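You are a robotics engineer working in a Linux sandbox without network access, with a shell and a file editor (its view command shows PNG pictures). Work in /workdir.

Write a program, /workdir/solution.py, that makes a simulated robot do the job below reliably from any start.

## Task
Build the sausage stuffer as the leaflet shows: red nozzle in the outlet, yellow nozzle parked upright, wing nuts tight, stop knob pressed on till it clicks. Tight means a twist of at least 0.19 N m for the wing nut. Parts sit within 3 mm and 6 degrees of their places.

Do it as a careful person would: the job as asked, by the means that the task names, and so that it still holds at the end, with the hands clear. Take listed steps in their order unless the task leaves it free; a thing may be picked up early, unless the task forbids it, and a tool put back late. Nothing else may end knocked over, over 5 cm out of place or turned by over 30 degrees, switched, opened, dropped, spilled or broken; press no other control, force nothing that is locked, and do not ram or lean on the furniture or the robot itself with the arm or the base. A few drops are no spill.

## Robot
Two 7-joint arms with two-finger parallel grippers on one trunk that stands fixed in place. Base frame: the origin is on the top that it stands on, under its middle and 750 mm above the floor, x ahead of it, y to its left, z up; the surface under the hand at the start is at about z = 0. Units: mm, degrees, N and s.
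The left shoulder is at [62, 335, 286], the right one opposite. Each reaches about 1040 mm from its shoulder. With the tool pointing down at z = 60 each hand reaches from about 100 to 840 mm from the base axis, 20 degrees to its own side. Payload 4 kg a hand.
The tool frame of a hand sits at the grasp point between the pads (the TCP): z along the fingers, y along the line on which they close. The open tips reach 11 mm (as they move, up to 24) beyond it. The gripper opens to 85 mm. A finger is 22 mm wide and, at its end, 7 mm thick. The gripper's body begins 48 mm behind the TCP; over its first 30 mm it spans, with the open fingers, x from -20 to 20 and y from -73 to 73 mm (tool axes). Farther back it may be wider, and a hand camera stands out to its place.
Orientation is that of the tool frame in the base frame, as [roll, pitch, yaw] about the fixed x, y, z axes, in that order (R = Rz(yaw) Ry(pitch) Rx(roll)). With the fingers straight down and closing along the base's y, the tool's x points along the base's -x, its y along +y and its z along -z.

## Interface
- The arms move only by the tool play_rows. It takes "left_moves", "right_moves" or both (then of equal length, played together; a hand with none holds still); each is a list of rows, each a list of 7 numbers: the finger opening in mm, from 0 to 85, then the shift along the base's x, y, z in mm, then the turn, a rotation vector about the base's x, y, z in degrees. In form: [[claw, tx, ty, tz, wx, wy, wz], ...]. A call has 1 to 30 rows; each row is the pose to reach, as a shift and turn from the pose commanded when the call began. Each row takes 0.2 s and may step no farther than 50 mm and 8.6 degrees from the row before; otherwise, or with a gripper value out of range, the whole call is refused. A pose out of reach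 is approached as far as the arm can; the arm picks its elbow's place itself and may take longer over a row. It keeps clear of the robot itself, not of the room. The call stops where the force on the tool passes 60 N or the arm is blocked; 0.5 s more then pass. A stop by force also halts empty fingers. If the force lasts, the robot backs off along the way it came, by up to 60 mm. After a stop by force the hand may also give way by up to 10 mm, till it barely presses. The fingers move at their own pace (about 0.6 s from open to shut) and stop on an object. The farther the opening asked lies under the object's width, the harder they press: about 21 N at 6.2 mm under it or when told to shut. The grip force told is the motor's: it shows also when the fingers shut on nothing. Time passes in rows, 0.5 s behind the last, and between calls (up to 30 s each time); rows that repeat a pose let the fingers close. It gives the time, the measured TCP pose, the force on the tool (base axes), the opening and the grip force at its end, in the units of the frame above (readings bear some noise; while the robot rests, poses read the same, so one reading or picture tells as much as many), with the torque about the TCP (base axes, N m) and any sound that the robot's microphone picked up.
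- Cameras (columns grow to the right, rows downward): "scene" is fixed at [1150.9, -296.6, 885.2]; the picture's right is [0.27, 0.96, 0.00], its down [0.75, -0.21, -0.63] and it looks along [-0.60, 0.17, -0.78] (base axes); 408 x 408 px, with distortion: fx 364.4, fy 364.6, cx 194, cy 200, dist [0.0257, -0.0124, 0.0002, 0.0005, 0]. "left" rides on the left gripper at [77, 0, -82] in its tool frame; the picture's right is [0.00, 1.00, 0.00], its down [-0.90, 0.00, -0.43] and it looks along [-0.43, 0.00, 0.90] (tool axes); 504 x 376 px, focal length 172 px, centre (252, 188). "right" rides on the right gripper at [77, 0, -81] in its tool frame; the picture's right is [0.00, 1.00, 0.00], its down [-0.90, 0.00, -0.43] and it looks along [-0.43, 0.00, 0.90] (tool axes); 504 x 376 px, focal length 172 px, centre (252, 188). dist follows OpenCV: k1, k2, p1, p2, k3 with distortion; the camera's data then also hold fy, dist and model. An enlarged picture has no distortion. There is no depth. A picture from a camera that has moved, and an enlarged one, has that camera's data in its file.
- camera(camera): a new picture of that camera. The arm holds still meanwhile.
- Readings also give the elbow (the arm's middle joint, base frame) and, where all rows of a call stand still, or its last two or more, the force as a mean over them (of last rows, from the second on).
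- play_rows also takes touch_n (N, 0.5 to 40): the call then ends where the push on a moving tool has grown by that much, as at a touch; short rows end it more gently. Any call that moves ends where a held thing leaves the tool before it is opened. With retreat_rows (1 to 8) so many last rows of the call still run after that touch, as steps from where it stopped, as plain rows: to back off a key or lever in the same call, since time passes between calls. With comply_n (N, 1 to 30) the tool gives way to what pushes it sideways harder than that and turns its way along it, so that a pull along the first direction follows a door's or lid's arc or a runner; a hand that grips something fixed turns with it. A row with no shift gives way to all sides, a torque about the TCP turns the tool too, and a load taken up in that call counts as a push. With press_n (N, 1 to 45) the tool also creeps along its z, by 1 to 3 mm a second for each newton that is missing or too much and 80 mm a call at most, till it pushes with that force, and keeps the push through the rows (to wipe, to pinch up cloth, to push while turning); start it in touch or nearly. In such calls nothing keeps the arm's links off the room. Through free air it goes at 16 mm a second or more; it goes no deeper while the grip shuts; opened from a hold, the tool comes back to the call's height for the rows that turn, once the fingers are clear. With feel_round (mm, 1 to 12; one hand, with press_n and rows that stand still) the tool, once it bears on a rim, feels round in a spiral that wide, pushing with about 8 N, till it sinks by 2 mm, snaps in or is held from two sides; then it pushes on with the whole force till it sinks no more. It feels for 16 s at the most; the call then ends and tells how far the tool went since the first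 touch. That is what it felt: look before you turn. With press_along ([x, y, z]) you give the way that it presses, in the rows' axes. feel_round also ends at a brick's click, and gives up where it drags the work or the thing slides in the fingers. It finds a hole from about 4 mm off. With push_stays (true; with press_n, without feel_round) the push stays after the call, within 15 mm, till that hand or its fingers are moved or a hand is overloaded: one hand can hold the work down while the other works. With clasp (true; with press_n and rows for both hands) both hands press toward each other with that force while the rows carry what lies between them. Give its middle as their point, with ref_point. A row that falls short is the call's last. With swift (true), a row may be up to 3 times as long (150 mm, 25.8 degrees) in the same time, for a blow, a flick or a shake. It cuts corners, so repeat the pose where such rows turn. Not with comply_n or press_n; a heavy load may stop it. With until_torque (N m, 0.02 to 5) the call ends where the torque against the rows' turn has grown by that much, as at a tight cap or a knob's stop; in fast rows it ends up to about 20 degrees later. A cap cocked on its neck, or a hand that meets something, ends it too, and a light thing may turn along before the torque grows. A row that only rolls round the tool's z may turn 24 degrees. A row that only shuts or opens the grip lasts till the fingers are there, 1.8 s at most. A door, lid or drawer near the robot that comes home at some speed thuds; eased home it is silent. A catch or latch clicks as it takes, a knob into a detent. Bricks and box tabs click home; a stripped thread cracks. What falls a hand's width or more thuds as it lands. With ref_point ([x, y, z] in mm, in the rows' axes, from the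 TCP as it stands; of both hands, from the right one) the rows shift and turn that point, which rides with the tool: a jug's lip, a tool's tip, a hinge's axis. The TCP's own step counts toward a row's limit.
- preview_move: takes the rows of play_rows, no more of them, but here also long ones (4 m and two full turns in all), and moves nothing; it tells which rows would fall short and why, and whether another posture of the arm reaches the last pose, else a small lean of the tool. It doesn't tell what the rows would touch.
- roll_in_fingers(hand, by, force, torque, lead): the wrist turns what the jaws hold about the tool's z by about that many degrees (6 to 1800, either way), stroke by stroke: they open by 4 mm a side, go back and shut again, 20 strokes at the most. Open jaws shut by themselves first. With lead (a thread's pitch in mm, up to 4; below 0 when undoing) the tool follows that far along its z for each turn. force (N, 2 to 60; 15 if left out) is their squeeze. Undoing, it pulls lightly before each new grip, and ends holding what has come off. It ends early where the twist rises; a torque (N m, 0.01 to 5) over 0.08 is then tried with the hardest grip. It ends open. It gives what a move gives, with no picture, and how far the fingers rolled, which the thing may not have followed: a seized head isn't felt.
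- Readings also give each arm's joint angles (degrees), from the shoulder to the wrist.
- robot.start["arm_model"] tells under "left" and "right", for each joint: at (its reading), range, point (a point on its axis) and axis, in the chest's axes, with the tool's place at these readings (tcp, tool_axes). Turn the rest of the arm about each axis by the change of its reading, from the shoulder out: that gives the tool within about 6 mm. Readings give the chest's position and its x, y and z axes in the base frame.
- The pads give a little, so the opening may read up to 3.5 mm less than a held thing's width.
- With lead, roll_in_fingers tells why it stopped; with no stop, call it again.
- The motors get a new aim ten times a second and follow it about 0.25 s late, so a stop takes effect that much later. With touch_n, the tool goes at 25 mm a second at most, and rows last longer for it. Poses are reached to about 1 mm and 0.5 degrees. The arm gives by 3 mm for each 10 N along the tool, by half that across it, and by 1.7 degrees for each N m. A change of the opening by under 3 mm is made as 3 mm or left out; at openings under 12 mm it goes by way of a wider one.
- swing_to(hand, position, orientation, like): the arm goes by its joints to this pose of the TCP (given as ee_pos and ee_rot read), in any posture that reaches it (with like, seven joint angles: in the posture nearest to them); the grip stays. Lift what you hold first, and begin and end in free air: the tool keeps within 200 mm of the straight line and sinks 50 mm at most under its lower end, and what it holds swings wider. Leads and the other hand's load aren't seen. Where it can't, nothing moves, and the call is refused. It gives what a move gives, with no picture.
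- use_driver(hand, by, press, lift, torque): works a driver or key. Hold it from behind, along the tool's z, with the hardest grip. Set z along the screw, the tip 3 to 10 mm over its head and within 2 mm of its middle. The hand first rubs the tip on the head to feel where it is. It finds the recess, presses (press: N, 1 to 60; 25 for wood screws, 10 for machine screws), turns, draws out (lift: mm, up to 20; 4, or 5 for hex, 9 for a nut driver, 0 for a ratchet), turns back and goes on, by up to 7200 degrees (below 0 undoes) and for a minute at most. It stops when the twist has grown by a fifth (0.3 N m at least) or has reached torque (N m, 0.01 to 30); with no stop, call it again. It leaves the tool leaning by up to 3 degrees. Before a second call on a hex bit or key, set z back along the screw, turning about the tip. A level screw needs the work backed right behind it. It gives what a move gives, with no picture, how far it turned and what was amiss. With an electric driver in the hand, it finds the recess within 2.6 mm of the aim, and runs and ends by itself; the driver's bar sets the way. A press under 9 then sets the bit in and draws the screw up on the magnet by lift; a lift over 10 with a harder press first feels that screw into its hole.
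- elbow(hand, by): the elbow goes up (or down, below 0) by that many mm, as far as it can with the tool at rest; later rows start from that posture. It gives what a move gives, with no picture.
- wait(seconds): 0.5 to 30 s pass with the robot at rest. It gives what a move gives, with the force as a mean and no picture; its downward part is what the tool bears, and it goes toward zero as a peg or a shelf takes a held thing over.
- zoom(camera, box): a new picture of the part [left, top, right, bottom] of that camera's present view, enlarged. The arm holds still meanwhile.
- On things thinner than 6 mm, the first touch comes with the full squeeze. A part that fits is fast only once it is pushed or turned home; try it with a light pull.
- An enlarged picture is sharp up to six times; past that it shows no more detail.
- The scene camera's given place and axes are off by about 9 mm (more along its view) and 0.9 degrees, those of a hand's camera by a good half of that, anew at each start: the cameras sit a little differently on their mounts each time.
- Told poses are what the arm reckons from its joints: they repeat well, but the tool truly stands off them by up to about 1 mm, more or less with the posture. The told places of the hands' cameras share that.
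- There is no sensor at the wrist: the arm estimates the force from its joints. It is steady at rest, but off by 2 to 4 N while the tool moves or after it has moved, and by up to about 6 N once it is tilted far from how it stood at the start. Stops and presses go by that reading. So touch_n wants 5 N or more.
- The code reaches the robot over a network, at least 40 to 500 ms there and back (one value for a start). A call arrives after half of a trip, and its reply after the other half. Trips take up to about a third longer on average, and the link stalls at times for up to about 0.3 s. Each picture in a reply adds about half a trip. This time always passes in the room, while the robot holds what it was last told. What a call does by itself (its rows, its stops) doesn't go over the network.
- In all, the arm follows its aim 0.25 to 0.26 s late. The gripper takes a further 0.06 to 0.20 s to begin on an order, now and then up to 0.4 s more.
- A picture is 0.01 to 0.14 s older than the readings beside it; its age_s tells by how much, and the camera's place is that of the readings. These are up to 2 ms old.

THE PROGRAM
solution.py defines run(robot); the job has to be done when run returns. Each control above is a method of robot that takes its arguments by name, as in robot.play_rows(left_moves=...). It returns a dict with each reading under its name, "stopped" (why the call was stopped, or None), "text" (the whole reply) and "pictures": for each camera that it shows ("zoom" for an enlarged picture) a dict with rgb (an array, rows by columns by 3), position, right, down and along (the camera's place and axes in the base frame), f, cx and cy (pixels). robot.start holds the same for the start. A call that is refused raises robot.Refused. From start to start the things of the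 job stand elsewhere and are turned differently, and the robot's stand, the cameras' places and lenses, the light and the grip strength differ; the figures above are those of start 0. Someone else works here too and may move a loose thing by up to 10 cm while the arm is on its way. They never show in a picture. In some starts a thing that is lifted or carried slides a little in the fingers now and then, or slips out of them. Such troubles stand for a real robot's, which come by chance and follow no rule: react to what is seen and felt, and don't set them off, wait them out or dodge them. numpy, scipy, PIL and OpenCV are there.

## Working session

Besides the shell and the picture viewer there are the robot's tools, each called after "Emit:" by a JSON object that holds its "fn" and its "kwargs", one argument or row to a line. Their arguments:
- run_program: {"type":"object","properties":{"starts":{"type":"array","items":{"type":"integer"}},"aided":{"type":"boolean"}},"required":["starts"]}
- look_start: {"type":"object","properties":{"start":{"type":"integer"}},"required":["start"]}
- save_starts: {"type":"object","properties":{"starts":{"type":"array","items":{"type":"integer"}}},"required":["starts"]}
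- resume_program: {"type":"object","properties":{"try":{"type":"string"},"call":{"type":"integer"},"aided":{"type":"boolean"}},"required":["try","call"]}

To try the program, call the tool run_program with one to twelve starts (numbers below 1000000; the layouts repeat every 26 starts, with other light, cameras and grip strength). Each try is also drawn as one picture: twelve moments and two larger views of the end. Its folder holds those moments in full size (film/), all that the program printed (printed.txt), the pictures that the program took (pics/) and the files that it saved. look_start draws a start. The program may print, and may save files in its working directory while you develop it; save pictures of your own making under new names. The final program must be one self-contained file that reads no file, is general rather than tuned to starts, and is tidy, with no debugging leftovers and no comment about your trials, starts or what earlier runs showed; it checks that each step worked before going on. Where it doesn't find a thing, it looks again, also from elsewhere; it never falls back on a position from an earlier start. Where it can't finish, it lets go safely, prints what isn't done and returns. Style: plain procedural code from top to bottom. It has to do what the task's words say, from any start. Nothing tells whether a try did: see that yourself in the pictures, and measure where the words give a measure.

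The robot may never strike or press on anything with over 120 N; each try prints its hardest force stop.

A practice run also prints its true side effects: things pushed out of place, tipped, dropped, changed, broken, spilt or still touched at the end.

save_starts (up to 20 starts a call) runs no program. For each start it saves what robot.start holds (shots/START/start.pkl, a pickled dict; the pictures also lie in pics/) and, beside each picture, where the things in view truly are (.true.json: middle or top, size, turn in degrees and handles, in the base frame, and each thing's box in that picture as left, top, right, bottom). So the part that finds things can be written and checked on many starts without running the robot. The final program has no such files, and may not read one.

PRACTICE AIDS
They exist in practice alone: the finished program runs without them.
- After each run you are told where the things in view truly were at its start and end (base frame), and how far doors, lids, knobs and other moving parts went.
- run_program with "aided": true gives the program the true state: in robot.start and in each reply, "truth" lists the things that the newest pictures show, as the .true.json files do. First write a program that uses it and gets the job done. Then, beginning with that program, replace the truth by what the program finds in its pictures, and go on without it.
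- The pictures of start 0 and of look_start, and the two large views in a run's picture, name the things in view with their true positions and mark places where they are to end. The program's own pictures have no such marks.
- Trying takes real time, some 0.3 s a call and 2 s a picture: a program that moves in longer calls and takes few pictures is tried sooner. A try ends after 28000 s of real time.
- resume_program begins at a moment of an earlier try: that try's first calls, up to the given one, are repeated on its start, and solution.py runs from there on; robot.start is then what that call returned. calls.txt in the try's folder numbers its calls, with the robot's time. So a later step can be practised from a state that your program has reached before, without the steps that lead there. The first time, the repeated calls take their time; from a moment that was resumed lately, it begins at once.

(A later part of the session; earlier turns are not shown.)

```bash
cd /workdir && cat src/geo.py src/parts.py
```

```text
from functools import lru_cache
from itertools import product

import cv2
import numpy as np
from scipy.spatial.transform import Rotation

X, Y, Z = np.eye(3)


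# ---------------------------------------------------------------- poses (4 x 4, mm, degrees)

def shift(x=0.0, y=0.0, z=0.0):
    T = np.eye(4)
    T[:3, 3] = x, y, z
    return T


def turn(x=0.0, y=0.0, z=0.0):
    T = np.eye(4)
    T[:3, :3] = cv2.Rodrigues(np.radians(np.array([x, y, z], float)))[0]
    return T


def inv(T):
    return np.linalg.inv(T)


def apply(T, points):
    return np.asarray(points, float) @ T[:3, :3].T + T[:3, 3]


def rotvec(T):
    return Rotation.from_matrix(T[:3, :3]).as_rotvec(degrees=True)


def norm(v):
    return np.linalg.norm(v, axis=-1)


def unit(v):
    return v / np.maximum(norm(v), 1e-9)[..., None]


def heading(v):
    return np.degrees(np.arctan2(v[1], v[0]))


def wrap(angle):
    return (angle + 180) % 360 - 180


def angle_between(a, b):
    return np.degrees(np.arccos(np.clip(unit(a) @ unit(b), -1, 1)))


def tip_onto(a, b):
    """The smallest turn that takes the direction a to b."""
    return turn(*unit(np.cross(a, b) + 1e-9 * np.cross(a, [0.6, 0.8, 0])) * angle_between(a, b))


def about(point, T):
    return shift(*point) @ T @ shift(*-np.asarray(point))


# ---------------------------------------------------------------- shapes

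def solid(kind, outline, place, depth=0.0, colour=None):
    """A body: an outline of (r, z) turned round z, or an outline of (x, y) drawn out along z."""
    outline = np.array(outline, float)
    x, y = outline.T
    if x @ np.roll(y, -1) < y @ np.roll(x, -1):
        outline = outline[::-1]
    if kind == "lathe":
        bounds = [(-x.max(), -x.max(), y.min()), (x.max(), x.max(), y.max())]
    else:
        bounds = [(x.min(), y.min(), -depth / 2), (x.max(), y.max(), depth / 2)]
    corners = apply(place, list(product(*np.transpose(bounds))))
    return dict(kind=kind, outline=outline, place=place, back=inv(place), depth=depth, colour=colour,
                bounds=np.array(bounds), corners=corners)


def lathe(outline, place=np.eye(4), colour=None):
    return solid("lathe", outline, place, colour=colour)


def tube(inner, outer, low, high, place=np.eye(4), colour=None):
    return lathe([(inner, low), (outer, low), (outer, high), (inner, high)], place, colour)


def prism(outline, depth, place=np.eye(4), colour=None):
    return solid("prism", outline, place, depth, colour)


def box(x0, x1, y0, y1, z0, z1, colour=None):
    return prism([(x0, y0), (x1, y0), (x1, y1), (x0, y1)], abs(z1 - z0), shift(z=(z0 + z1) / 2), colour)


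def outline_distance(body, q):
    """Signed distance of plane points from a body's outline, read from a table that is made at first use."""
    if "table" not in body:
        outline = body["outline"].copy()
        if body["kind"] == "lathe":
            outline[outline[:, 0] == 0, 0] = -9
        low = outline.min(0) - 8
        cell = max(0.1, np.ptp(outline, axis=0).max() / 1200)
        mask = np.zeros(((outline.max(0) + 8 - low) / cell).astype(int)[::-1] + 1, np.uint8)
        cv2.fillPoly(mask, [np.round((outline - low) / cell * 16).astype(np.int32)], 1, shift=4)
        table = cv2.distanceTransform(1 - mask, cv2.DIST_L2, 5) - cv2.distanceTransform(mask, cv2.DIST_L2, 5)
        body["table"] = (table + mask) * cell, low, cell
    table, low, cell = body["table"]
    col, row = (q[0] - low[0]) / cell, (q[1] - low[1]) / cell
    c, r = np.clip(col, 0, table.shape[1] - 1), np.clip(row, 0, table.shape[0] - 1)
    near = table[(r + 0.5).astype(int), (c + 0.5).astype(int)]
    far = np.hypot(col - c, row - r) * cell
    return np.where(far > 0, np.maximum(far + 8, np.hypot(far, near)), near)


def body_distance(body, local):
    x, y, z = np.moveaxis(local, -1, 0)
    if body["kind"] == "lathe":
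        return outline_distance(body, (np.hypot(x, y), z))
    a, b = outline_distance(body, (x, y)), np.abs(z) - body["depth"] / 2
    return np.where((a > 0) & (b > 0), np.hypot(a, b), np.maximum(a, b))


def distance(shape, points):
    """Signed distance of points (in the shape's frame) from a list of bodies."""
    return np.min([body_distance(body, apply(body["back"], points)) for body in shape], axis=0)


def corners(shape, T):
    return apply(T, np.concatenate([body["corners"] for body in shape]))


def hull_points(body):
    if "hull" not in body:
        if body["kind"] == "lathe":
            local = [(r * np.cos(t), r * np.sin(t), z) for r, z in body["outline"] for t in np.arange(24) * np.pi / 12]
        else:
            local = [(x, y, z * body["depth"]) for x, y in body["outline"] for z in (-0.5, 0.5)]
        body["hull"] = apply(body["place"], local)
    return body["hull"]


def body_edges(body, eye, round_count, line_count):
    """Points along the creases and the contour of a body: place, direction, length, and whether they can show."""
    e = apply(body["back"], eye)
    a = body["outline"]
    b = np.roll(a, -1, 0)
    normal = unit(b - a)[:, ::-1] * [1, -1]
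    before = np.roll(normal, 1, 0)
    sharp = (normal * before).sum(1) < 0.87
    share = (np.arange(line_count) + 0.5) / line_count
    out = []

    def line(p, q, shows):
        out.append((p + share[:, None] * (q - p), np.tile(unit(q - p), (line_count, 1)),
                    np.full(line_count, norm(q - p) / line_count), np.full(line_count, shows)))

    if body["kind"] == "lathe":
        angles = np.arange(round_count) * 2 * np.pi / round_count
        radial = np.column_stack([np.cos(angles), np.sin(angles), 0 * angles])
        along = np.cross(Z, radial)
        for i, (r, z) in enumerate(a):
            if r > 0:
                sight = np.column_stack([radial @ e - r, np.full(round_count, e[2] - z)])
                one, two = sight @ normal[i] > 0, sight @ before[i] > 0
                out.append((r * radial + z * Z, along, np.full(round_count, 2 * np.pi * r / round_count),
                            (one | two) if sharp[i] else (one != two)))
            if normal[i, 0] > 0.3:
                cos = (r - (e[2] - z) * normal[i, 1] / normal[i, 0]) / max(np.hypot(e[0], e[1]), 1e-6)
                for side in (-1, 1):
                    t = np.arctan2(e[1], e[0]) + side * np.arccos(np.clip(cos, -1, 1))
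                    way = np.array([np.cos(t), np.sin(t), 0])
                    line(r * way + z * Z, b[i, 0] * way + b[i, 1] * Z, abs(cos) < 1)
    else:
        half = body["depth"] / 2
        for i in range(len(a)):
            one, two = (e[:2] - a[i]) @ normal[i] > 0, (e[:2] - a[i]) @ before[i] > 0
            line(np.r_[a[i], -half], np.r_[a[i], half], (one or two) if sharp[i] else (one != two))
            for z in (-half, half):
                line(np.r_[a[i], z], np.r_[b[i], z], one or (e[2] - z) * z > 0)
    points, ways, lengths, shows = (np.concatenate(column) for column in zip(*out))
    return apply(body["place"], points), ways @ body["place"][:3, :3].T, lengths, shows


def shape_edges(shape, eye, round_count=48, line_count=10):
    return [np.concatenate(column) for column in zip(*(body_edges(body, eye, round_count, line_count) for body in shape))]


def hidden(points, eye, screens):
    """Which points are hidden from the eye by screens, a list of (shape, pose)."""
    covered = np.zeros(len(points), bool)
    way, length = unit(eye - points), norm(eye - points)
    for shape, T in screens:
        back = inv(T)
        for body in shape:
            B = body["back"] @ back
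            start, along = apply(B, points), way @ B[:3, :3].T + 1e-9
            one, two = (body["bounds"][0] - start) / along, (body["bounds"][1] - start) / along
            near = np.maximum(np.minimum(one, two).max(1), 0.6)
            far = np.minimum(np.maximum(one, two).min(1), length - 30)
            i = np.flatnonzero((far > near + 0.3) & ~covered)
            if len(i):
                count = int(np.clip((far - near)[i].max() / 1.5, 6, 60))
                steps = near[i, None] + (far - near)[i, None] * (np.arange(count) + 0.5) / count
                covered[i] = (body_distance(body, start[i, None] + steps[..., None] * along[i, None]) < -0.25).any(1)
    return covered


# ---------------------------------------------------------------- pictures

def project(pic, points):
    """Pixel places of base points, and their depths."""
    local = apply(inv(pic["pose"]), points)
    depth = np.maximum(local[..., 2], 1.0)
    return local[..., :2] / depth[..., None] * pic["f"] + pic["centre"], depth


def sample(image, pixels):
    flat = np.asarray(pixels, np.float32).reshape(-1, 2)
    padded = np.zeros((-(-len(flat) // 1024) * 1024 + 1024, 2), np.float32)
    padded[:len(flat)] = flat
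    values = cv2.remap(image, padded.reshape(-1, 1024, 2), None, cv2.INTER_LINEAR, borderMode=cv2.BORDER_REPLICATE)
    return values.reshape(len(padded), -1)[:len(flat)].reshape(pixels.shape[:-1] + image.shape[2:])


def inside(pic, pixels, rim=2):
    height, width = pic["rgb"].shape[:2]
    return ((pixels >= rim) & (pixels <= [width - 1 - rim, height - 1 - rim])).all(-1)


def edge_profile(pic, pixels, normals, reach):
    """Strength (0 to 1) of the edges met along each normal, with the offsets in pixels at which it is read."""
    pitch = max(0.5, reach / 16)
    offsets = np.arange(-np.ceil(reach / pitch) - 3, np.ceil(reach / pitch) + 4) * pitch
    blur = max(0.7, round(pitch * 0.8))
    if blur not in pic["blurred"]:
        pic["blurred"][blur] = cv2.GaussianBlur(np.log(pic["rgb"].astype(np.float32) + 14), (0, 0), blur)
    across = pixels[:, None] + offsets[:, None] * normals[:, None]
    along = (normals[:, ::-1] * [1, -1])[:, None] * max(1.5, blur)
    values = sum(sample(pic["blurred"][blur], across + k * along) for k in (-2, -1, 0, 1, 2)) / 5
    slope = (values[:, 2:] - values[:, :-2]) / (2 * pitch) * (blur + 0.6)
    grey = slope.mean(-1)
    return np.sqrt(grey ** 2 + 3 * ((slope - grey[..., None]) ** 2).mean(-1)), offsets[1:-1]


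def match_edges(pic, pixels, normals, spread):
    """For each model point the offset of the likely picture edge along its normal, and how sure that is."""
    strength, offsets = edge_profile(pic, pixels, normals, 2.5 * spread + 1)
    left, mid, right = strength[:, :-2], strength[:, 1:-1], strength[:, 2:]
    peak = (mid > left) & (mid >= right)
    place = offsets[1:-1] + (offsets[1] - offsets[0]) * (left - right) / np.minimum(2 * (left - 2 * mid + right), -1e-9) * peak
    weight = peak * mid ** 3 / (mid ** 3 + 0.03 ** 3) * (0.5 + np.minimum(mid, 0.25) * 2) * np.exp(-0.5 * (place / spread) ** 2)
    total = (weight ** 2).sum(1) + 1e-9
    return (weight ** 2 * place).sum(1) / total, weight.max(1)


# ---------------------------------------------------------------- the parts, each in its own frame

ALONG_X = turn(y=90)
ROD_Y, ROD_TOP, BOARD_THICK = 66.0, 200.6, 12.0
OUTLET_X, OUTLET_Z = 85.1, 35.0


def mirrored(half):
    return half + [(-x, y) for x, y in half[::-1]]


def nozzle(outer, inner, colour):
    return [lathe([(8.7, 0), (10.3, 0), (11.9, 1.5), (11.9, 25.2), (16.9, 25.2), (16.9, 29.4), (11.8, 29.4), (11.8, 38),
                   (outer, 60), (outer, 115), (inner, 115), (inner, 60), (8.7, 38)], colour=colour)]


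def both_sides(make):
    return [body for side in (-1, 1) for body in make(side)]


UPRIGHT_PLATE = turn(z=90) @ turn(x=90)
SHAPES = {
    "bed": [box(-59.6, 101.4, -84.6, 84.6, 0, 11, "green"), tube(0, 46, 11, 49, colour="green"),
            lathe([(0, 49), (36.35, 49), (36.35, 58.6), (34.3, 62.2), (0, 62.2)]), tube(0, 11.9, 62.15, 62.25),
            lathe([(11.9, 44.5), (20.1, 44.5), (20.1, OUTLET_X), (13.8, OUTLET_X), (11.9, OUTLET_X - 2)],
                  shift(z=OUTLET_Z) @ ALONG_X, "green"),
            tube(12.6, 16.7, 11, 27, shift(72.5, -60.2), "green")]
    + both_sides(lambda s: [tube(0, 7.8, 11, 17, shift(y=s * ROD_Y), "green"),
                            box(78.6, 99.7, s * 25.1, s * 29.8, 11, 49.1, "green"),
                            box(95.7, 99.7, s * 18.7, s * 25.1, 11, 49.1, "green"),
                            lathe([(0, 17), (3.9, 17), (3.9, ROD_TOP - 1.2), (3.1, ROD_TOP), (0, ROD_TOP)],
                                  shift(y=s * ROD_Y))]),
    "board": [box(-430, 450, -215, 125, -BOARD_THICK, 0)],
    "holders": [box(-392, -385, -95, 12, 0, 8), box(-356, -349, -95, 12, 0, 8), tube(13, 19, 0, 14, shift(184, -161)),
                box(100, 106, -198, -142, 0, 16), box(111, 117, -198, -142, 0, 16),
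                box(278, 286, -173, -138, 0, 14), box(365, 373, -173, -138, 0, 14),
                tube(0, 6, 0, 8, shift(-125, -170)), tube(0, 3.3, 8, 17, shift(-125, -170)),
                tube(0, 6, 0, 8, shift(-70, -170)), tube(0, 3.3, 8, 17, shift(-70, -170))],
    "leaflet": [prism([(-96.5, 0), (96.5, 0), (54, 265)], 420, UPRIGHT_PLATE, "grey")],
    "gasket": [tube(37, 43, 0, 6, colour="red")],
    "barrel": [tube(37.75, 40.1, 0, 120.2, colour="black")],
    "piston": [lathe([(0, 0), (35, 0), (36.3, 2.5), (36.2, 14.9), (0, 14.9)], colour="white"),
               lathe([(0, 14.9), (5.85, 14.9), (5.85, 181), (4.4, 184.1), (0, 184.1)])],
    "head": [tube(6.5, 36, 0, 6), tube(6.5, 46, 6, 16, colour="green"),
             lathe([(6.5, 16), (21, 16), (21, 49), (19, 52), (6.5, 52)], colour="green"),
             lathe([(0, 15), (14, 15), (14, 30), (9.2, 34), (9.2, 54), (0, 54)], shift(z=34) @ turn(y=-90), "green"),
             lathe([(0, 54), (5.9, 54), (5.9, 84.4), (5, 85.6), (0, 85.6)], shift(z=34) @ turn(y=-90))]
    + both_sides(lambda s: [tube(4.45, 13, 6, 16, shift(y=s * ROD_Y), "green"),
                            box(-11, 11, s * 43, s * 60, 6, 16, "green")]),
    "washer": [tube(4.5, 11.5, 0, 4, colour="black")],
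    "nut": [tube(4.3, 9, 0, 12, colour="brass")]
    + both_sides(lambda s: [prism([(s * 8, 2.6), (s * 16, 7), (s * 19, 17), (s * 16, 21), (s * 11, 20), (s * 7, 12)],
                                  4, UPRIGHT_PLATE, "brass")]),
    "knob": [lathe([(6, 0), (13, 0), (13, 19.5), (10, 25), (5, 27.2), (0, 28), (0, 11.3), (6, 11.3)], colour="black")],
    "crank": [lathe([(6.4, 1.5), (7.5, 0), (13, 0), (13, 30.2), (6.4, 30.2)], colour="green"),
              box(9, 75.7, -7.7, 7.7, 23.4, 28.9, "green"),
              lathe([(0, 29), (7.8, 29), (12.5, 44), (12.5, 82), (8.6, 90), (0, 90)], shift(70))],
    "red nozzle": nozzle(10.25, 8.4, "red"),
    "yellow nozzle": nozzle(6.4, 4.5, "yellow"),
    "fork": [prism(mirrored([(13, 36), (13, 3), (15.5, 0), (21.5, 0), (24, 3), (24, 46), (13, 46), (13, 66), (10, 70)]), 4, UPRIGHT_PLATE, "brass")],
}
ROUND = ("gasket", "barrel", "piston", "washer", "knob", "red nozzle", "yellow nozzle")
SMALL = ("washer", "nut", "knob")


def surface(shape, spacing):
    """Points spread over a shape's skin, with the colour of each."""
    points, colours = [], []
    for body in shape:
        a = body["outline"]
        rim = np.concatenate([np.linspace(p, q, int(norm(q - p) / spacing) + 1, endpoint=False)
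                              for p, q in zip(a, np.roll(a, -1, 0))])
        if body["kind"] == "lathe":
            local = [(r * np.cos(t), r * np.sin(t), z) for r, z in rim
                     for t in np.linspace(0, 2 * np.pi, 4 * int(np.pi / 2 * r / spacing + 1), endpoint=False)]
        else:
            half = body["depth"] / 2
            grid = np.stack(np.meshgrid(*(np.arange(lo + spacing / 2, hi, spacing) for lo, hi in zip(a.min(0), a.max(0)))))
            cap = grid[:, outline_distance(body, grid) < 0].T
            local = [(x, y, z) for z in np.linspace(-half, half, int(2 * half / spacing) + 2) for x, y in rim]
            local += [(x, y, z) for z in (-half, half) for x, y in cap]
        points.append(apply(body["place"], local))
        colours += [body["colour"] or ""] * len(local)
    points = np.concatenate(points)
    outside = distance(shape, points) > -0.6
    return points[outside], np.array(colours)[outside]


# ---------------------------------------------------------------- the hand

def tip_reach(width):
    """How far the finger tips stand beyond the TCP; they swing on links."""
    return np.sqrt(57.15 ** 2 - (width / 2 - 5.7) ** 2) - 32.5


@lru_cache(maxsize=128)
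def pad_shape(width):
    tip = tip_reach(width)
    outline = mirrored([(11, tip - 37.5)] + [(6.3 + 4.7 * np.cos(a), tip - 4.7 + 4.7 * np.sin(a))
                                            for a in np.radians([0, 22.5, 45, 67.5, 90])])
    return both_sides(lambda s: [prism(outline, 1.6, shift(y=s * (width / 2 + 0.8)) @ turn(x=90)),
                                 prism(outline, 5.0, shift(y=s * (width / 2 + 4.1)) @ turn(x=90))])


@lru_cache(maxsize=128)
def link_shape(width):
    """What lies behind the pads: finger bones, links and palm."""
    h, tip = width / 2, tip_reach(width)
    outer = max(h + 32, 66)
    return both_sides(lambda s: [
        box(-8, 8, s * (h + 6.6), s * (h + 13), tip - 42, tip - 7),
        prism([(s * (h + 1), tip - 37), (s * (h + 13), tip - 38), (s * (h + 14), tip - 47), (s * 22, -85), (s * 5, -85),
               (s * (h - 1), tip - 46)], 39, UPRIGHT_PLATE),
        prism([(s * (h + 10), tip - 41), (s * (h + 32), tip - 45), (s * outer, -72), (s * (outer - 8), -92), (s * 25, -92)],
              22, UPRIGHT_PLATE)]) + [prism(mirrored([(22, -48), (40, -76), (40, -92)]), 36, UPRIGHT_PLATE)]


WRIST_SHAPE = [lathe([(0, -78), (30, -78), (42, -100), (46, -142), (46, -340), (0, -340)]),
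               box(25, 75, -9, 9, -135, -90), box(58, 104, -17, 17, -116, -70), box(25, 84, -47, 47, -182, -146),
               box(-56, -30, -16, 16, -135, -98)]


@lru_cache(maxsize=128)
def hand_points(width):
    """Points on the hand's skin, each with the room in mm that it should keep round it."""
    skins = [(pad_shape(width), 4.5, 0.2), (link_shape(width), 7, 2.0), (WRIST_SHAPE, 14, 7.0)]
    return np.concatenate([np.insert(surface(shape, spacing)[0], 3, room, axis=1) for shape, spacing, room in skins])


@lru_cache(maxsize=None)
def skin(kind, spacing):
    return surface(SHAPES[kind], spacing)
```

```bash
cd /workdir && cat src/see.py src/find.py
```

```text
# ---------------------------------------------------------------- fitting shapes to pictures

HANDS = ("left", "right")
WORLD = {}
CAMERAS = {}


def new_thing(kind, pose, hand=None, shape=None):
    """A thing's pose is in the base frame, or in the tool frame of the hand that holds it."""
    return dict(kind=kind, shape=SHAPES[kind] if shape is None else shape, pose=pose, hand=hand)


def placed(thing, tools):
    return tools[thing["hand"]] @ thing["pose"] if thing["hand"] else thing["pose"]


def bounds(thing):
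    ends = corners(thing["shape"], np.eye(4))
    return ends.min(0), ends.max(0)


def size(thing):
    return norm(np.ptp(bounds(thing), axis=0)) / 2


def aim(pic):
    pic["pose"] = pic["told"] @ CAMERAS[pic["camera"]]["pose"]
    return pic["pose"][:3, 3]


def screens_in(pic, but=()):
    """All that may hide something in a picture."""
    screens = [(thing["shape"], placed(thing, pic["tools"])) for thing in WORLD.values()
               if not any(thing is other for other in but)]
    for hand, width in pic["widths"].items():
        screens.append((pad_shape(round(width, 1)) + link_shape(round(width)), pic["tools"][hand]))
        if hand != pic["camera"]:
            screens.append((WRIST_SHAPE, pic["tools"][hand]))
    return screens


def visible_edges(pic, shape, T, screens, fine=True):
    """The edge points of a shape that a picture shows: base points, pixels, normals there, and lengths in pixels."""
    eye = pic["pose"][:3, 3]
    points, ways, lengths, shows = shape_edges(shape, apply(inv(T), eye), *((48, 10) if fine else (24, 5)))
    points, ways, lengths = points[shows], ways[shows] @ T[:3, :3].T, lengths[shows]
    world = apply(T, points)
    pixels, depth = project(pic, world)
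    keep = inside(pic, pixels, 4) & (depth > 30) & (distance(shape, points) > -0.35)
    keep[keep] = ~hidden(world[keep], eye, [(shape, T)] + screens)
    along = (project(pic, world[keep] + 0.1 * ways[keep])[0] - pixels[keep]) * 10
    return world[keep], pixels[keep], unit(along)[:, ::-1] * [1, -1], norm(along) * lengths[keep]


def nudged(T, step, centre):
    return shift(*step[:3]) @ about(centre, turn(*step[3:])) @ T


def fit(groups, pics, spreads):
    """Moves groups of things, or cameras, till the things' edges lie on those of the pictures.

    A group is (things, sigma): they move as one, by about sigma (three shifts and three turns) at most.
    The spreads, in mm, say how far from the model an edge is looked for in each round."""
    prior = 1 / np.concatenate([sigma for _, sigma in groups]).astype(float) ** 2
    moved = np.zeros(len(prior))
    for spread in spreads:
        blocks = []
        for pic in pics:
            aim(pic)
            for k, (things, _) in enumerate(groups):
                for thing in things:
                    if thing["shape"]:
                        blocks.append(fit_block(pic, thing, k, groups, spread))
        blocks = [block for block in blocks if block]
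        step = np.zeros(len(prior))
        for _ in range(3):
            H, g = np.diag(prior), -prior * (moved + step)
            for pic, pixels, normals, J, weight, reach in blocks:
                offset, sure = match_edges(pic, pixels + normals * (J @ step)[:, None], normals, reach)
                w = weight * sure
                H, g = H + (J.T * w) @ J, g + (J.T * w) @ offset
            step += np.linalg.solve(H, g)
        moved += step
        for (things, _), part in zip(groups, step.reshape(-1, 6)):
            centre = things[0]["pose"][:3, 3].copy()
            for thing in things:
                thing["pose"] = nudged(thing["pose"], part, centre)
    for pic in pics:
        aim(pic)


def fit_block(pic, thing, k, groups, spread):
    """The edge points of one thing in one picture, and how they move across their edges with each unknown."""
    if thing["kind"] == "pads" and thing["hand"] != pic["camera"]:
        return None
    screens = [] if thing["kind"] == "pads" else screens_in(pic, [thing])
    world, pixels, normals, lengths = visible_edges(pic, thing["shape"], placed(thing, pic["tools"]), screens)
    if len(world) < 5:
        return None
    local = apply(inv(pic["pose"]), world)
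    pull = np.column_stack([normals, -(normals * local[:, :2]).sum(1) / local[:, 2]]) * pic["f"] / local[:, 2:]
    pull = pull @ pic["pose"][:3, :3].T
    J = np.zeros((len(world), 6 * len(groups)))
    for i, (things, _) in enumerate(groups):
        if i == k:
            frame, sign = pic["tools"][thing["hand"]] if thing["hand"] else np.eye(4), 1
        elif things[0] is CAMERAS[pic["camera"]]:
            frame, sign = pic["told"], -1
        else:
            continue
        way = sign * pull @ frame[:3, :3]
        arm = apply(inv(frame), world) - things[0]["pose"][:3, 3]
        J[:, 6 * i:6 * i + 6] = np.column_stack([way, np.radians(np.cross(arm, way))])
    scale = pic["f"] / np.median(local[:, 2])
    weight = np.minimum(lengths / 6, 2)
    weight *= min(1, 1.2 * size(thing) / weight.sum()) / max(max(spread, 0.2) * scale, 1.2) ** 2
    return pic, pixels, normals, J, weight, max(spread * scale, 0.9)


def edge_maps(pic, blur):
    """Direction of the picture's edges as a doubled angle, weak edges counting less, smeared over blur pixels."""
    blur = max(round(2 * np.log2(max(blur, 0.7))), -1)
    if blur not in pic["edges"]:
        size = 2 ** (blur / 2)
        smooth = cv2.GaussianBlur(np.log(pic["rgb"].astype(np.float32) + 14), (0, 0), max(0.8, size / 2))
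        grey = smooth.mean(-1, keepdims=True)
        layers = np.concatenate([grey, smooth - grey], -1)
        gx, gy = (cv2.Sobel(layers, cv2.CV_32F, *order) / 8 * (max(0.8, size / 2) + 0.6) for order in ((1, 0), (0, 1)))
        xx, yy, xy = (gx * gx).sum(-1), (gy * gy).sum(-1), (gx * gy).sum(-1)
        field = np.dstack([xx - yy, 2 * xy]) / (xx + yy + 0.04 ** 2)[..., None]
        pic["edges"][blur] = cv2.GaussianBlur(field, (0, 0), size * 0.7)
    return pic["edges"][blur]


def edge_scores(pic, world, normals, lengths, shifts, blur):
    """For each shift of the edge points, the length of edge (in pixels) that the picture bears out."""
    field = sample(edge_maps(pic, blur), project(pic, world + shifts[:, None])[0])
    doubled = np.column_stack([normals[:, 0] ** 2 - normals[:, 1] ** 2, 2 * normals[:, 0] * normals[:, 1]])
    return (field * doubled).sum(-1) @ lengths


def grid(reach, step, axes=(X, Y)):
    line = np.arange(-np.ceil(reach / step), np.ceil(reach / step) + 1) * step
    steps = np.array(list(product(line, repeat=len(axes))))
    return steps[norm(steps) <= reach + step / 2] @ np.array(axes)


def scan(thing, pics, poses, shifts, step):
    """The best of some poses, each tried with all the shifts, by the edges that the pictures bear out."""
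    best = (-np.inf, thing["pose"])
    screens = [screens_in(pic, [thing]) for pic in pics]
    for T in poses:
        scores = np.zeros(len(shifts))
        for pic, in_front in zip(pics, screens):
            aim(pic)
            frame = pic["tools"][thing["hand"]] if thing["hand"] else np.eye(4)
            world, _, normals, lengths = visible_edges(pic, thing["shape"], frame @ T, in_front, False)
            if len(world):
                scale = pic["f"] / np.median(project(pic, world)[1])
                scores += edge_scores(pic, world, normals, lengths, shifts @ frame[:3, :3].T, 0.6 * step * scale)
                scores -= 0.1 * lengths.sum()
        if scores.max() > best[0]:
            best = scores.max(), shift(*shifts[np.argmax(scores)]) @ T
    return best


def narrow_down(thing, pics, reach, axes, pivot=None, axis=Z, swing=0):
    """Scans ever more finely for a thing, up to reach mm along the axes and swing degrees about an axis."""
    radius = size(thing) * 2 / 3
    pivot = apply(inv(thing["pose"]), thing["pose"][:3, 3] if pivot is None else pivot)
    while True:
        step = max(reach / (6 if len(axes) < 3 else 4), 0.35)
        count = int(min(np.ceil(swing / np.degrees(1.3 * step / radius)), 9))
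        centre = apply(thing["pose"], pivot)
        poses = [about(centre, turn(*axis * angle)) @ thing["pose"] for angle in np.linspace(-swing, swing, 2 * count + 1)]
        thing["pose"] = scan(thing, pics, poses, grid(reach, step, axes), step)[1]
        if step < 0.55:
            return
        reach, swing = 1.8 * step, 1.3 * swing / max(count, 1)


def agreement(thing, pics):
    """The share (0 to 1) of a thing's visible edges that the pictures bear out."""
    found = total = 0.0
    for pic in pics:
        aim(pic)
        screens = [] if thing["kind"] == "pads" else screens_in(pic, [thing])
        world, pixels, normals, lengths = visible_edges(pic, thing["shape"], placed(thing, pic["tools"]), screens)
        if len(world):
            scale = pic["f"] / np.median(project(pic, world)[1])
            found += edge_scores(pic, world, normals, lengths, np.zeros((1, 3)), max(0.3 * scale, 0.7))[0]
            total += lengths.sum()
    return found / max(total, 40)


def in_view(thing, pic):
    """The length in mm of those edges of a thing that a picture should show."""
    aim(pic)
    world, _, _, lengths = visible_edges(pic, thing["shape"], placed(thing, pic["tools"]), screens_in(pic, [thing]), False)
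    return lengths @ project(pic, world)[1] / pic["f"]


def calibrate_on_pads(hand, pics):
    """A first correction of a hand camera's told place, from where it sees its own finger pads."""
    pads = new_thing("pads", np.eye(4), hand, pad_shape(round(pics[0]["widths"][hand], 1)))
    for reach, step in ((17, 1.2), (2.5, 0.5)):
        shifts = grid(reach, step, (X, Y, 1.5 * Z))
        scores = 0
        for pic in pics:
            aim(pic)
            world, _, normals, lengths = visible_edges(pic, pads["shape"], pic["tools"][hand], [], False)
            scores = scores + edge_scores(pic, world, normals, lengths, -shifts @ pic["told"][:3, :3].T, 5 * step)
        CAMERAS[hand]["pose"] = shift(*shifts[np.argmax(scores)]) @ CAMERAS[hand]["pose"]
    fit([([CAMERAS[hand]], [2, 2, 2, 0.5, 0.5, 0.5]), ([pads], [0.05] * 6)], pics, (0.6, 0.4, 0.25, 0.15))
    return pads


# ---------------------------------------------------------------- finding things

LYING = turn(y=90)
RESTS = {  # the ways in which a thing lies at rest, the usual one first
    "bed": [np.eye(4)],
    "leaflet": [np.eye(4)],
    "gasket": [np.eye(4)],
    "barrel": [np.eye(4), LYING],
    "piston": [np.eye(4), turn(y=100.5)],
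    "head": [np.eye(4), turn(x=150), turn(x=210), turn(y=-160), turn(y=145)],
    "washer": [np.eye(4)],
    "nut": [np.eye(4), turn(x=57), LYING @ turn(z=22), LYING @ turn(z=-22), turn(x=180)],
    "knob": [np.eye(4), LYING, turn(x=180)],
    "crank": [turn(x=90), turn(x=-90)],
    "red nozzle": [LYING, turn(y=94), turn(y=78), np.eye(4)],
    "fork": [np.eye(4), LYING],
    "yellow nozzle": [np.eye(4), turn(y=97), turn(y=78)],
}
HOLDER_HEIGHTS = {"gasket": 8.0, "washer": 8.0, "red nozzle": 5.0}
CLEAR_SHARE = {"head": 0.6, "fork": 0.6, "nut": 0.6, "bed": 0.7}  # of its edges, what a good picture shows; else 0.78
SURE, LIKELY = 0.88, 0.5


def ramp(value, low, high):
    return np.clip((value - low) / (high - low), 0, 1)


def lattice(low, high, step):
    """Points in rows and columns over a rectangle at z = 0."""
    x, y = np.meshgrid(np.arange(low[0], high[0], step), np.arange(low[1], high[1], step))
    return np.dstack([x, y, 0 * x])


def cover(pic, screens, margin):
    """A mask of the pixels that lie on some shapes or within a margin of them."""
    aim(pic)
    mask = np.zeros(pic["rgb"].shape[:2], np.uint8)
    for shape, T in screens:
        for body in shape:
            pixels, depth = project(pic, apply(T, hull_points(body)))
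            if depth.min() > 1:
                cv2.fillConvexPoly(mask, cv2.convexHull(np.clip(pixels, -2e4, 2e4).round().astype(np.int32)), 1)
    return (cv2.distanceTransform(1 - mask, cv2.DIST_L2, 3) <= margin).astype(np.float32)


def unexplained(pic, thing):
    """A mask of the pixels where a thing may show: those that the hands and the other known things leave free."""
    beneath = [] if thing["kind"] == "leaflet" else [WORLD.get("board"), WORLD.get("holders")]
    return 1 - cover(pic, screens_in(pic, [thing] + beneath), 1.5)


def colour_map(pic, colour):
    """How much each pixel looks like a colour, with the board taken as grey."""
    if not pic["colours"]:
        logs = np.log(cv2.GaussianBlur(pic["rgb"].astype(np.float32), (0, 0), 0.9) + 5)
        grey = np.full(3, np.median(logs))
        if "board" in WORLD:
            board, taken = WORLD["board"], cover(pic, screens_in(pic, [WORLD["board"]]), 2)
            pixels = project(pic, apply(board["pose"], lattice(*bounds(board), 7).reshape(-1, 3)))[0]
            pixels = pixels[inside(pic, pixels) & (sample(taken, pixels) < 0.5)]
            if len(pixels) > 12:
                grey = np.median(sample(logs, pixels), axis=0)
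        red, green, blue = np.moveaxis(logs - grey.astype(np.float32), -1, 0)
        a, b, light = red - green, blue - green, (red + green + blue) / 3
        plain = ramp(np.hypot(a, b), 0.3, 0.15)
        pic["colours"] = dict(
            green=ramp(a, -0.06, -0.2) * ramp(b, 0.05, -0.1), red=ramp(a + 0.7 * b, 0.25, 0.45),
            yellow=ramp(b, -0.5, -0.7) * ramp(a, 0.55, 0.4) * ramp(light, -1.0, -0.7),
            brass=ramp(b, -0.33, -0.48) * ramp(a, 0.1, 0.2) * ramp(a, 0.6, 0.48) * ramp(light, -0.1, -0.4),
            black=plain * ramp(light, -0.5, -0.85), white=plain * ramp(light, 0.1, 0.24), grey=plain * ramp(light, -0.9, -0.6))
    return pic["colours"][colour]


@lru_cache(maxsize=None)
def paint(kind):
    """The main colour of a thing, and points of its skin that have it."""
    points, colours = skin(kind, 12 if kind == "leaflet" else 3)
    colour = colours[colours != ""][0]
    points = points[colours == colour]
    return colour, points[::len(points) // 200 + 1]


def colour_contrast(thing, pics):
    """By how much more a thing's painted skin shows its colour than the rim round it does."""
    colour, points = paint(thing["kind"])
    within, around = [], [0.0]
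    for pic in pics:
        eye, T = aim(pic), placed(thing, pic["tools"])
        pixels, depth = project(pic, apply(T, points))
        seen = inside(pic, pixels)
        seen[seen] = ~hidden(apply(T, points[seen]), eye, screens_in(pic, [thing]))
        within += list(sample(colour_map(pic, colour), pixels[seen]))
        gap = max(1.5 * pic["f"] / depth.mean(), 2)
        rim = cover(pic, [(thing["shape"], T)], 5 * gap) - cover(pic, [(thing["shape"], T)], gap)
        around += list(colour_map(pic, colour)[rim * unexplained(pic, thing) > 0][::7])
    return np.sum(within) / max(len(within), 20) - np.mean(around)


def match(thing, pics):
    """How well the pictures' edges bear a thing's pose out; 1 is as well as can be expected."""
    return agreement(thing, pics) / CLEAR_SHARE.get(thing["kind"], 0.78)


def likeness(thing, pics):
    return match(thing, pics) * (0.3 + 0.7 * ramp(colour_contrast(thing, pics), 0, 0.35))


def showing(pics, point, rim=0):
    """The pictures that show a base point, the sharpest first."""
    for pic in pics:
        aim(pic)
    seen = [pic for pic in pics if inside(pic, project(pic, point)[0], rim)]
    return sorted(seen, key=lambda pic: project(pic, point)[1] / pic["f"])


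def beside_board(points):
    """How far base points lie outside the board's outline; below 0 they are over it."""
    if "board" not in WORLD:
        return -np.ones(np.shape(points)[:-1])
    local = apply(inv(WORLD["board"]["pose"]), points)
    return outline_distance(SHAPES["board"][0], np.moveaxis(local, -1, 0)[:2])


def floor_under(point):
    """The height of the board at a point, or of the table beside it."""
    board = WORLD["bed"]["pose"][2, 3] if "bed" in WORLD else BOARD_THICK
    return board - BOARD_THICK * (beside_board(point) > 0)


def resting(kind, R, point, floor):
    """The pose of a thing that lies on the floor, turned by R, with its painted middle over a point."""
    centre = apply(R, paint(kind)[1].mean(0))
    lowest = min(apply(R, hull_points(body))[:, 2].min() for body in SHAPES[kind])
    return shift(point[0] - centre[0], point[1] - centre[1], floor - lowest) @ R


def colour_spots(thing, pics, plane, count):
    """The places over a lattice at which the pictures hold most of a thing's colour; those far off the board count less."""
    kind = thing["kind"]
    colour, points = paint(kind)
    step = norm(plane[0, 1] - plane[0, 0])
    spread = np.sqrt(np.sort(points.var(0))[1:].mean()) / step
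    middles = [apply(resting(kind, R, (0, 0), 0), points.mean(0))[2] for R in RESTS[kind][:2]]
    masks, peaks = [unexplained(pic, thing) for pic in pics], 0
    for height in {round(z / 12) * 12 + lift for z in middles for lift in (-8, 4)}:
        total = weight = 0
        for pic, mask in zip(pics, masks):
            pixels = project(pic, plane + height * Z)[0]
            free = sample(mask, pixels) * inside(pic, pixels)
            total, weight = total + free * sample(colour_map(pic, colour), pixels), weight + free
        share = total / (weight + 0.5)
        peaks = np.maximum(peaks, cv2.GaussianBlur(share, (0, 0), spread) - cv2.GaussianBlur(share, (0, 0), 2.2 * spread))
    if kind != "leaflet":
        peaks = peaks * np.interp(beside_board(plane), [25, 50, 130], [1, 0.4, 0.15])
    spots = []
    while len(spots) < count and peaks.max() > 0.012:
        spots.append(plane[np.unravel_index(np.argmax(peaks), peaks.shape)])
        peaks[norm(plane - spots[-1]) < max(2 * spread * step, 16)] = 0
    return spots


def poses_at(kind, spot, usual):
    """Sets of poses in which a thing may lie at a spot: in its usual way, or else in all the others."""
    floor = floor_under(spot)
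    floors = [floor] + ([floor + HOLDER_HEIGHTS[kind]] if usual and kind in HOLDER_HEIGHTS else [])
    ways = RESTS[kind][:1] if usual else RESTS[kind][1:] + [turn(y=14) @ RESTS[kind][0], turn(x=14) @ RESTS[kind][0]]
    sets = []
    for R, height in product(ways, floors):
        upright = R[2, 2] ** 2 > 0.99
        whole = 1 if upright and kind in ROUND else 180 if upright and kind in ("nut", "fork") else 360
        sets.append([resting(kind, turn(z=yaw) @ R, spot, height) for yaw in range(0, whole, 20 if kind in SMALL else 12)])
    return sets


def try_spot(thing, pics, spot, usual):
    """The best pose of a thing near a spot, after its likeness."""
    reach = 6 + size(thing) / 4
    views = showing(pics, spot, -30)[:3]
    best = 0.0, thing["pose"]
    tries = [scan(thing, views, poses, grid(reach, reach / 7), reach / 7) for poses in poses_at(thing["kind"], spot, usual)]
    for _, thing["pose"] in sorted(tries, key=lambda found: -found[0])[:3] if views else []:
        narrow_down(thing, views, reach / 4, (X, Y), apply(thing["pose"], np.mean(bounds(thing), axis=0)), Z, 10)
        fit([([thing], [2, 2, 0.7, 1, 1, 4] if usual else [3, 3, 3, 5, 5, 5])], views, (1.2, 0.7, 0.5, 0.3))
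        best = max(best, (likeness(thing, views) * (1 if usual else 0.92), thing["pose"]), key=lambda found: found[0])
    return best


def find(kind, pics, plane, not_at=()):
    """Searches pictures for a thing that isn't among the known ones. Gives it with its likeness."""
    thing = new_thing(kind, np.eye(4))
    spots = [spot for spot in colour_spots(thing, pics, plane, 14) if all(norm((spot - other)[:2]) > 20 for other in not_at)]
    best = 0.0, thing["pose"]
    for usual, spot in [(True, spot) for spot in spots] + [(False, spot) for spot in spots[:8]]:
        if best[0] < SURE:
            best = max(best, try_spot(thing, pics, spot, usual), key=lambda found: found[0])
    thing["pose"] = best[1]
    return thing, best[0]


def board_plane(margin=130, step=3):
    low, high = bounds(WORLD["board"])
    return apply(WORLD["board"]["pose"], lattice(low - margin, high + margin, step))


def find_board(pics):
    """The board that the bed stands on."""
    board = new_thing("board", WORLD["bed"]["pose"].copy())
    narrow_down(board, pics, 110, (X, Y), None, Z, 20)
    fit([([board], [5, 5, 0.1, 0.01, 0.01, 1])], pics, (3, 2, 1))
    return board, match(board, pics)
```

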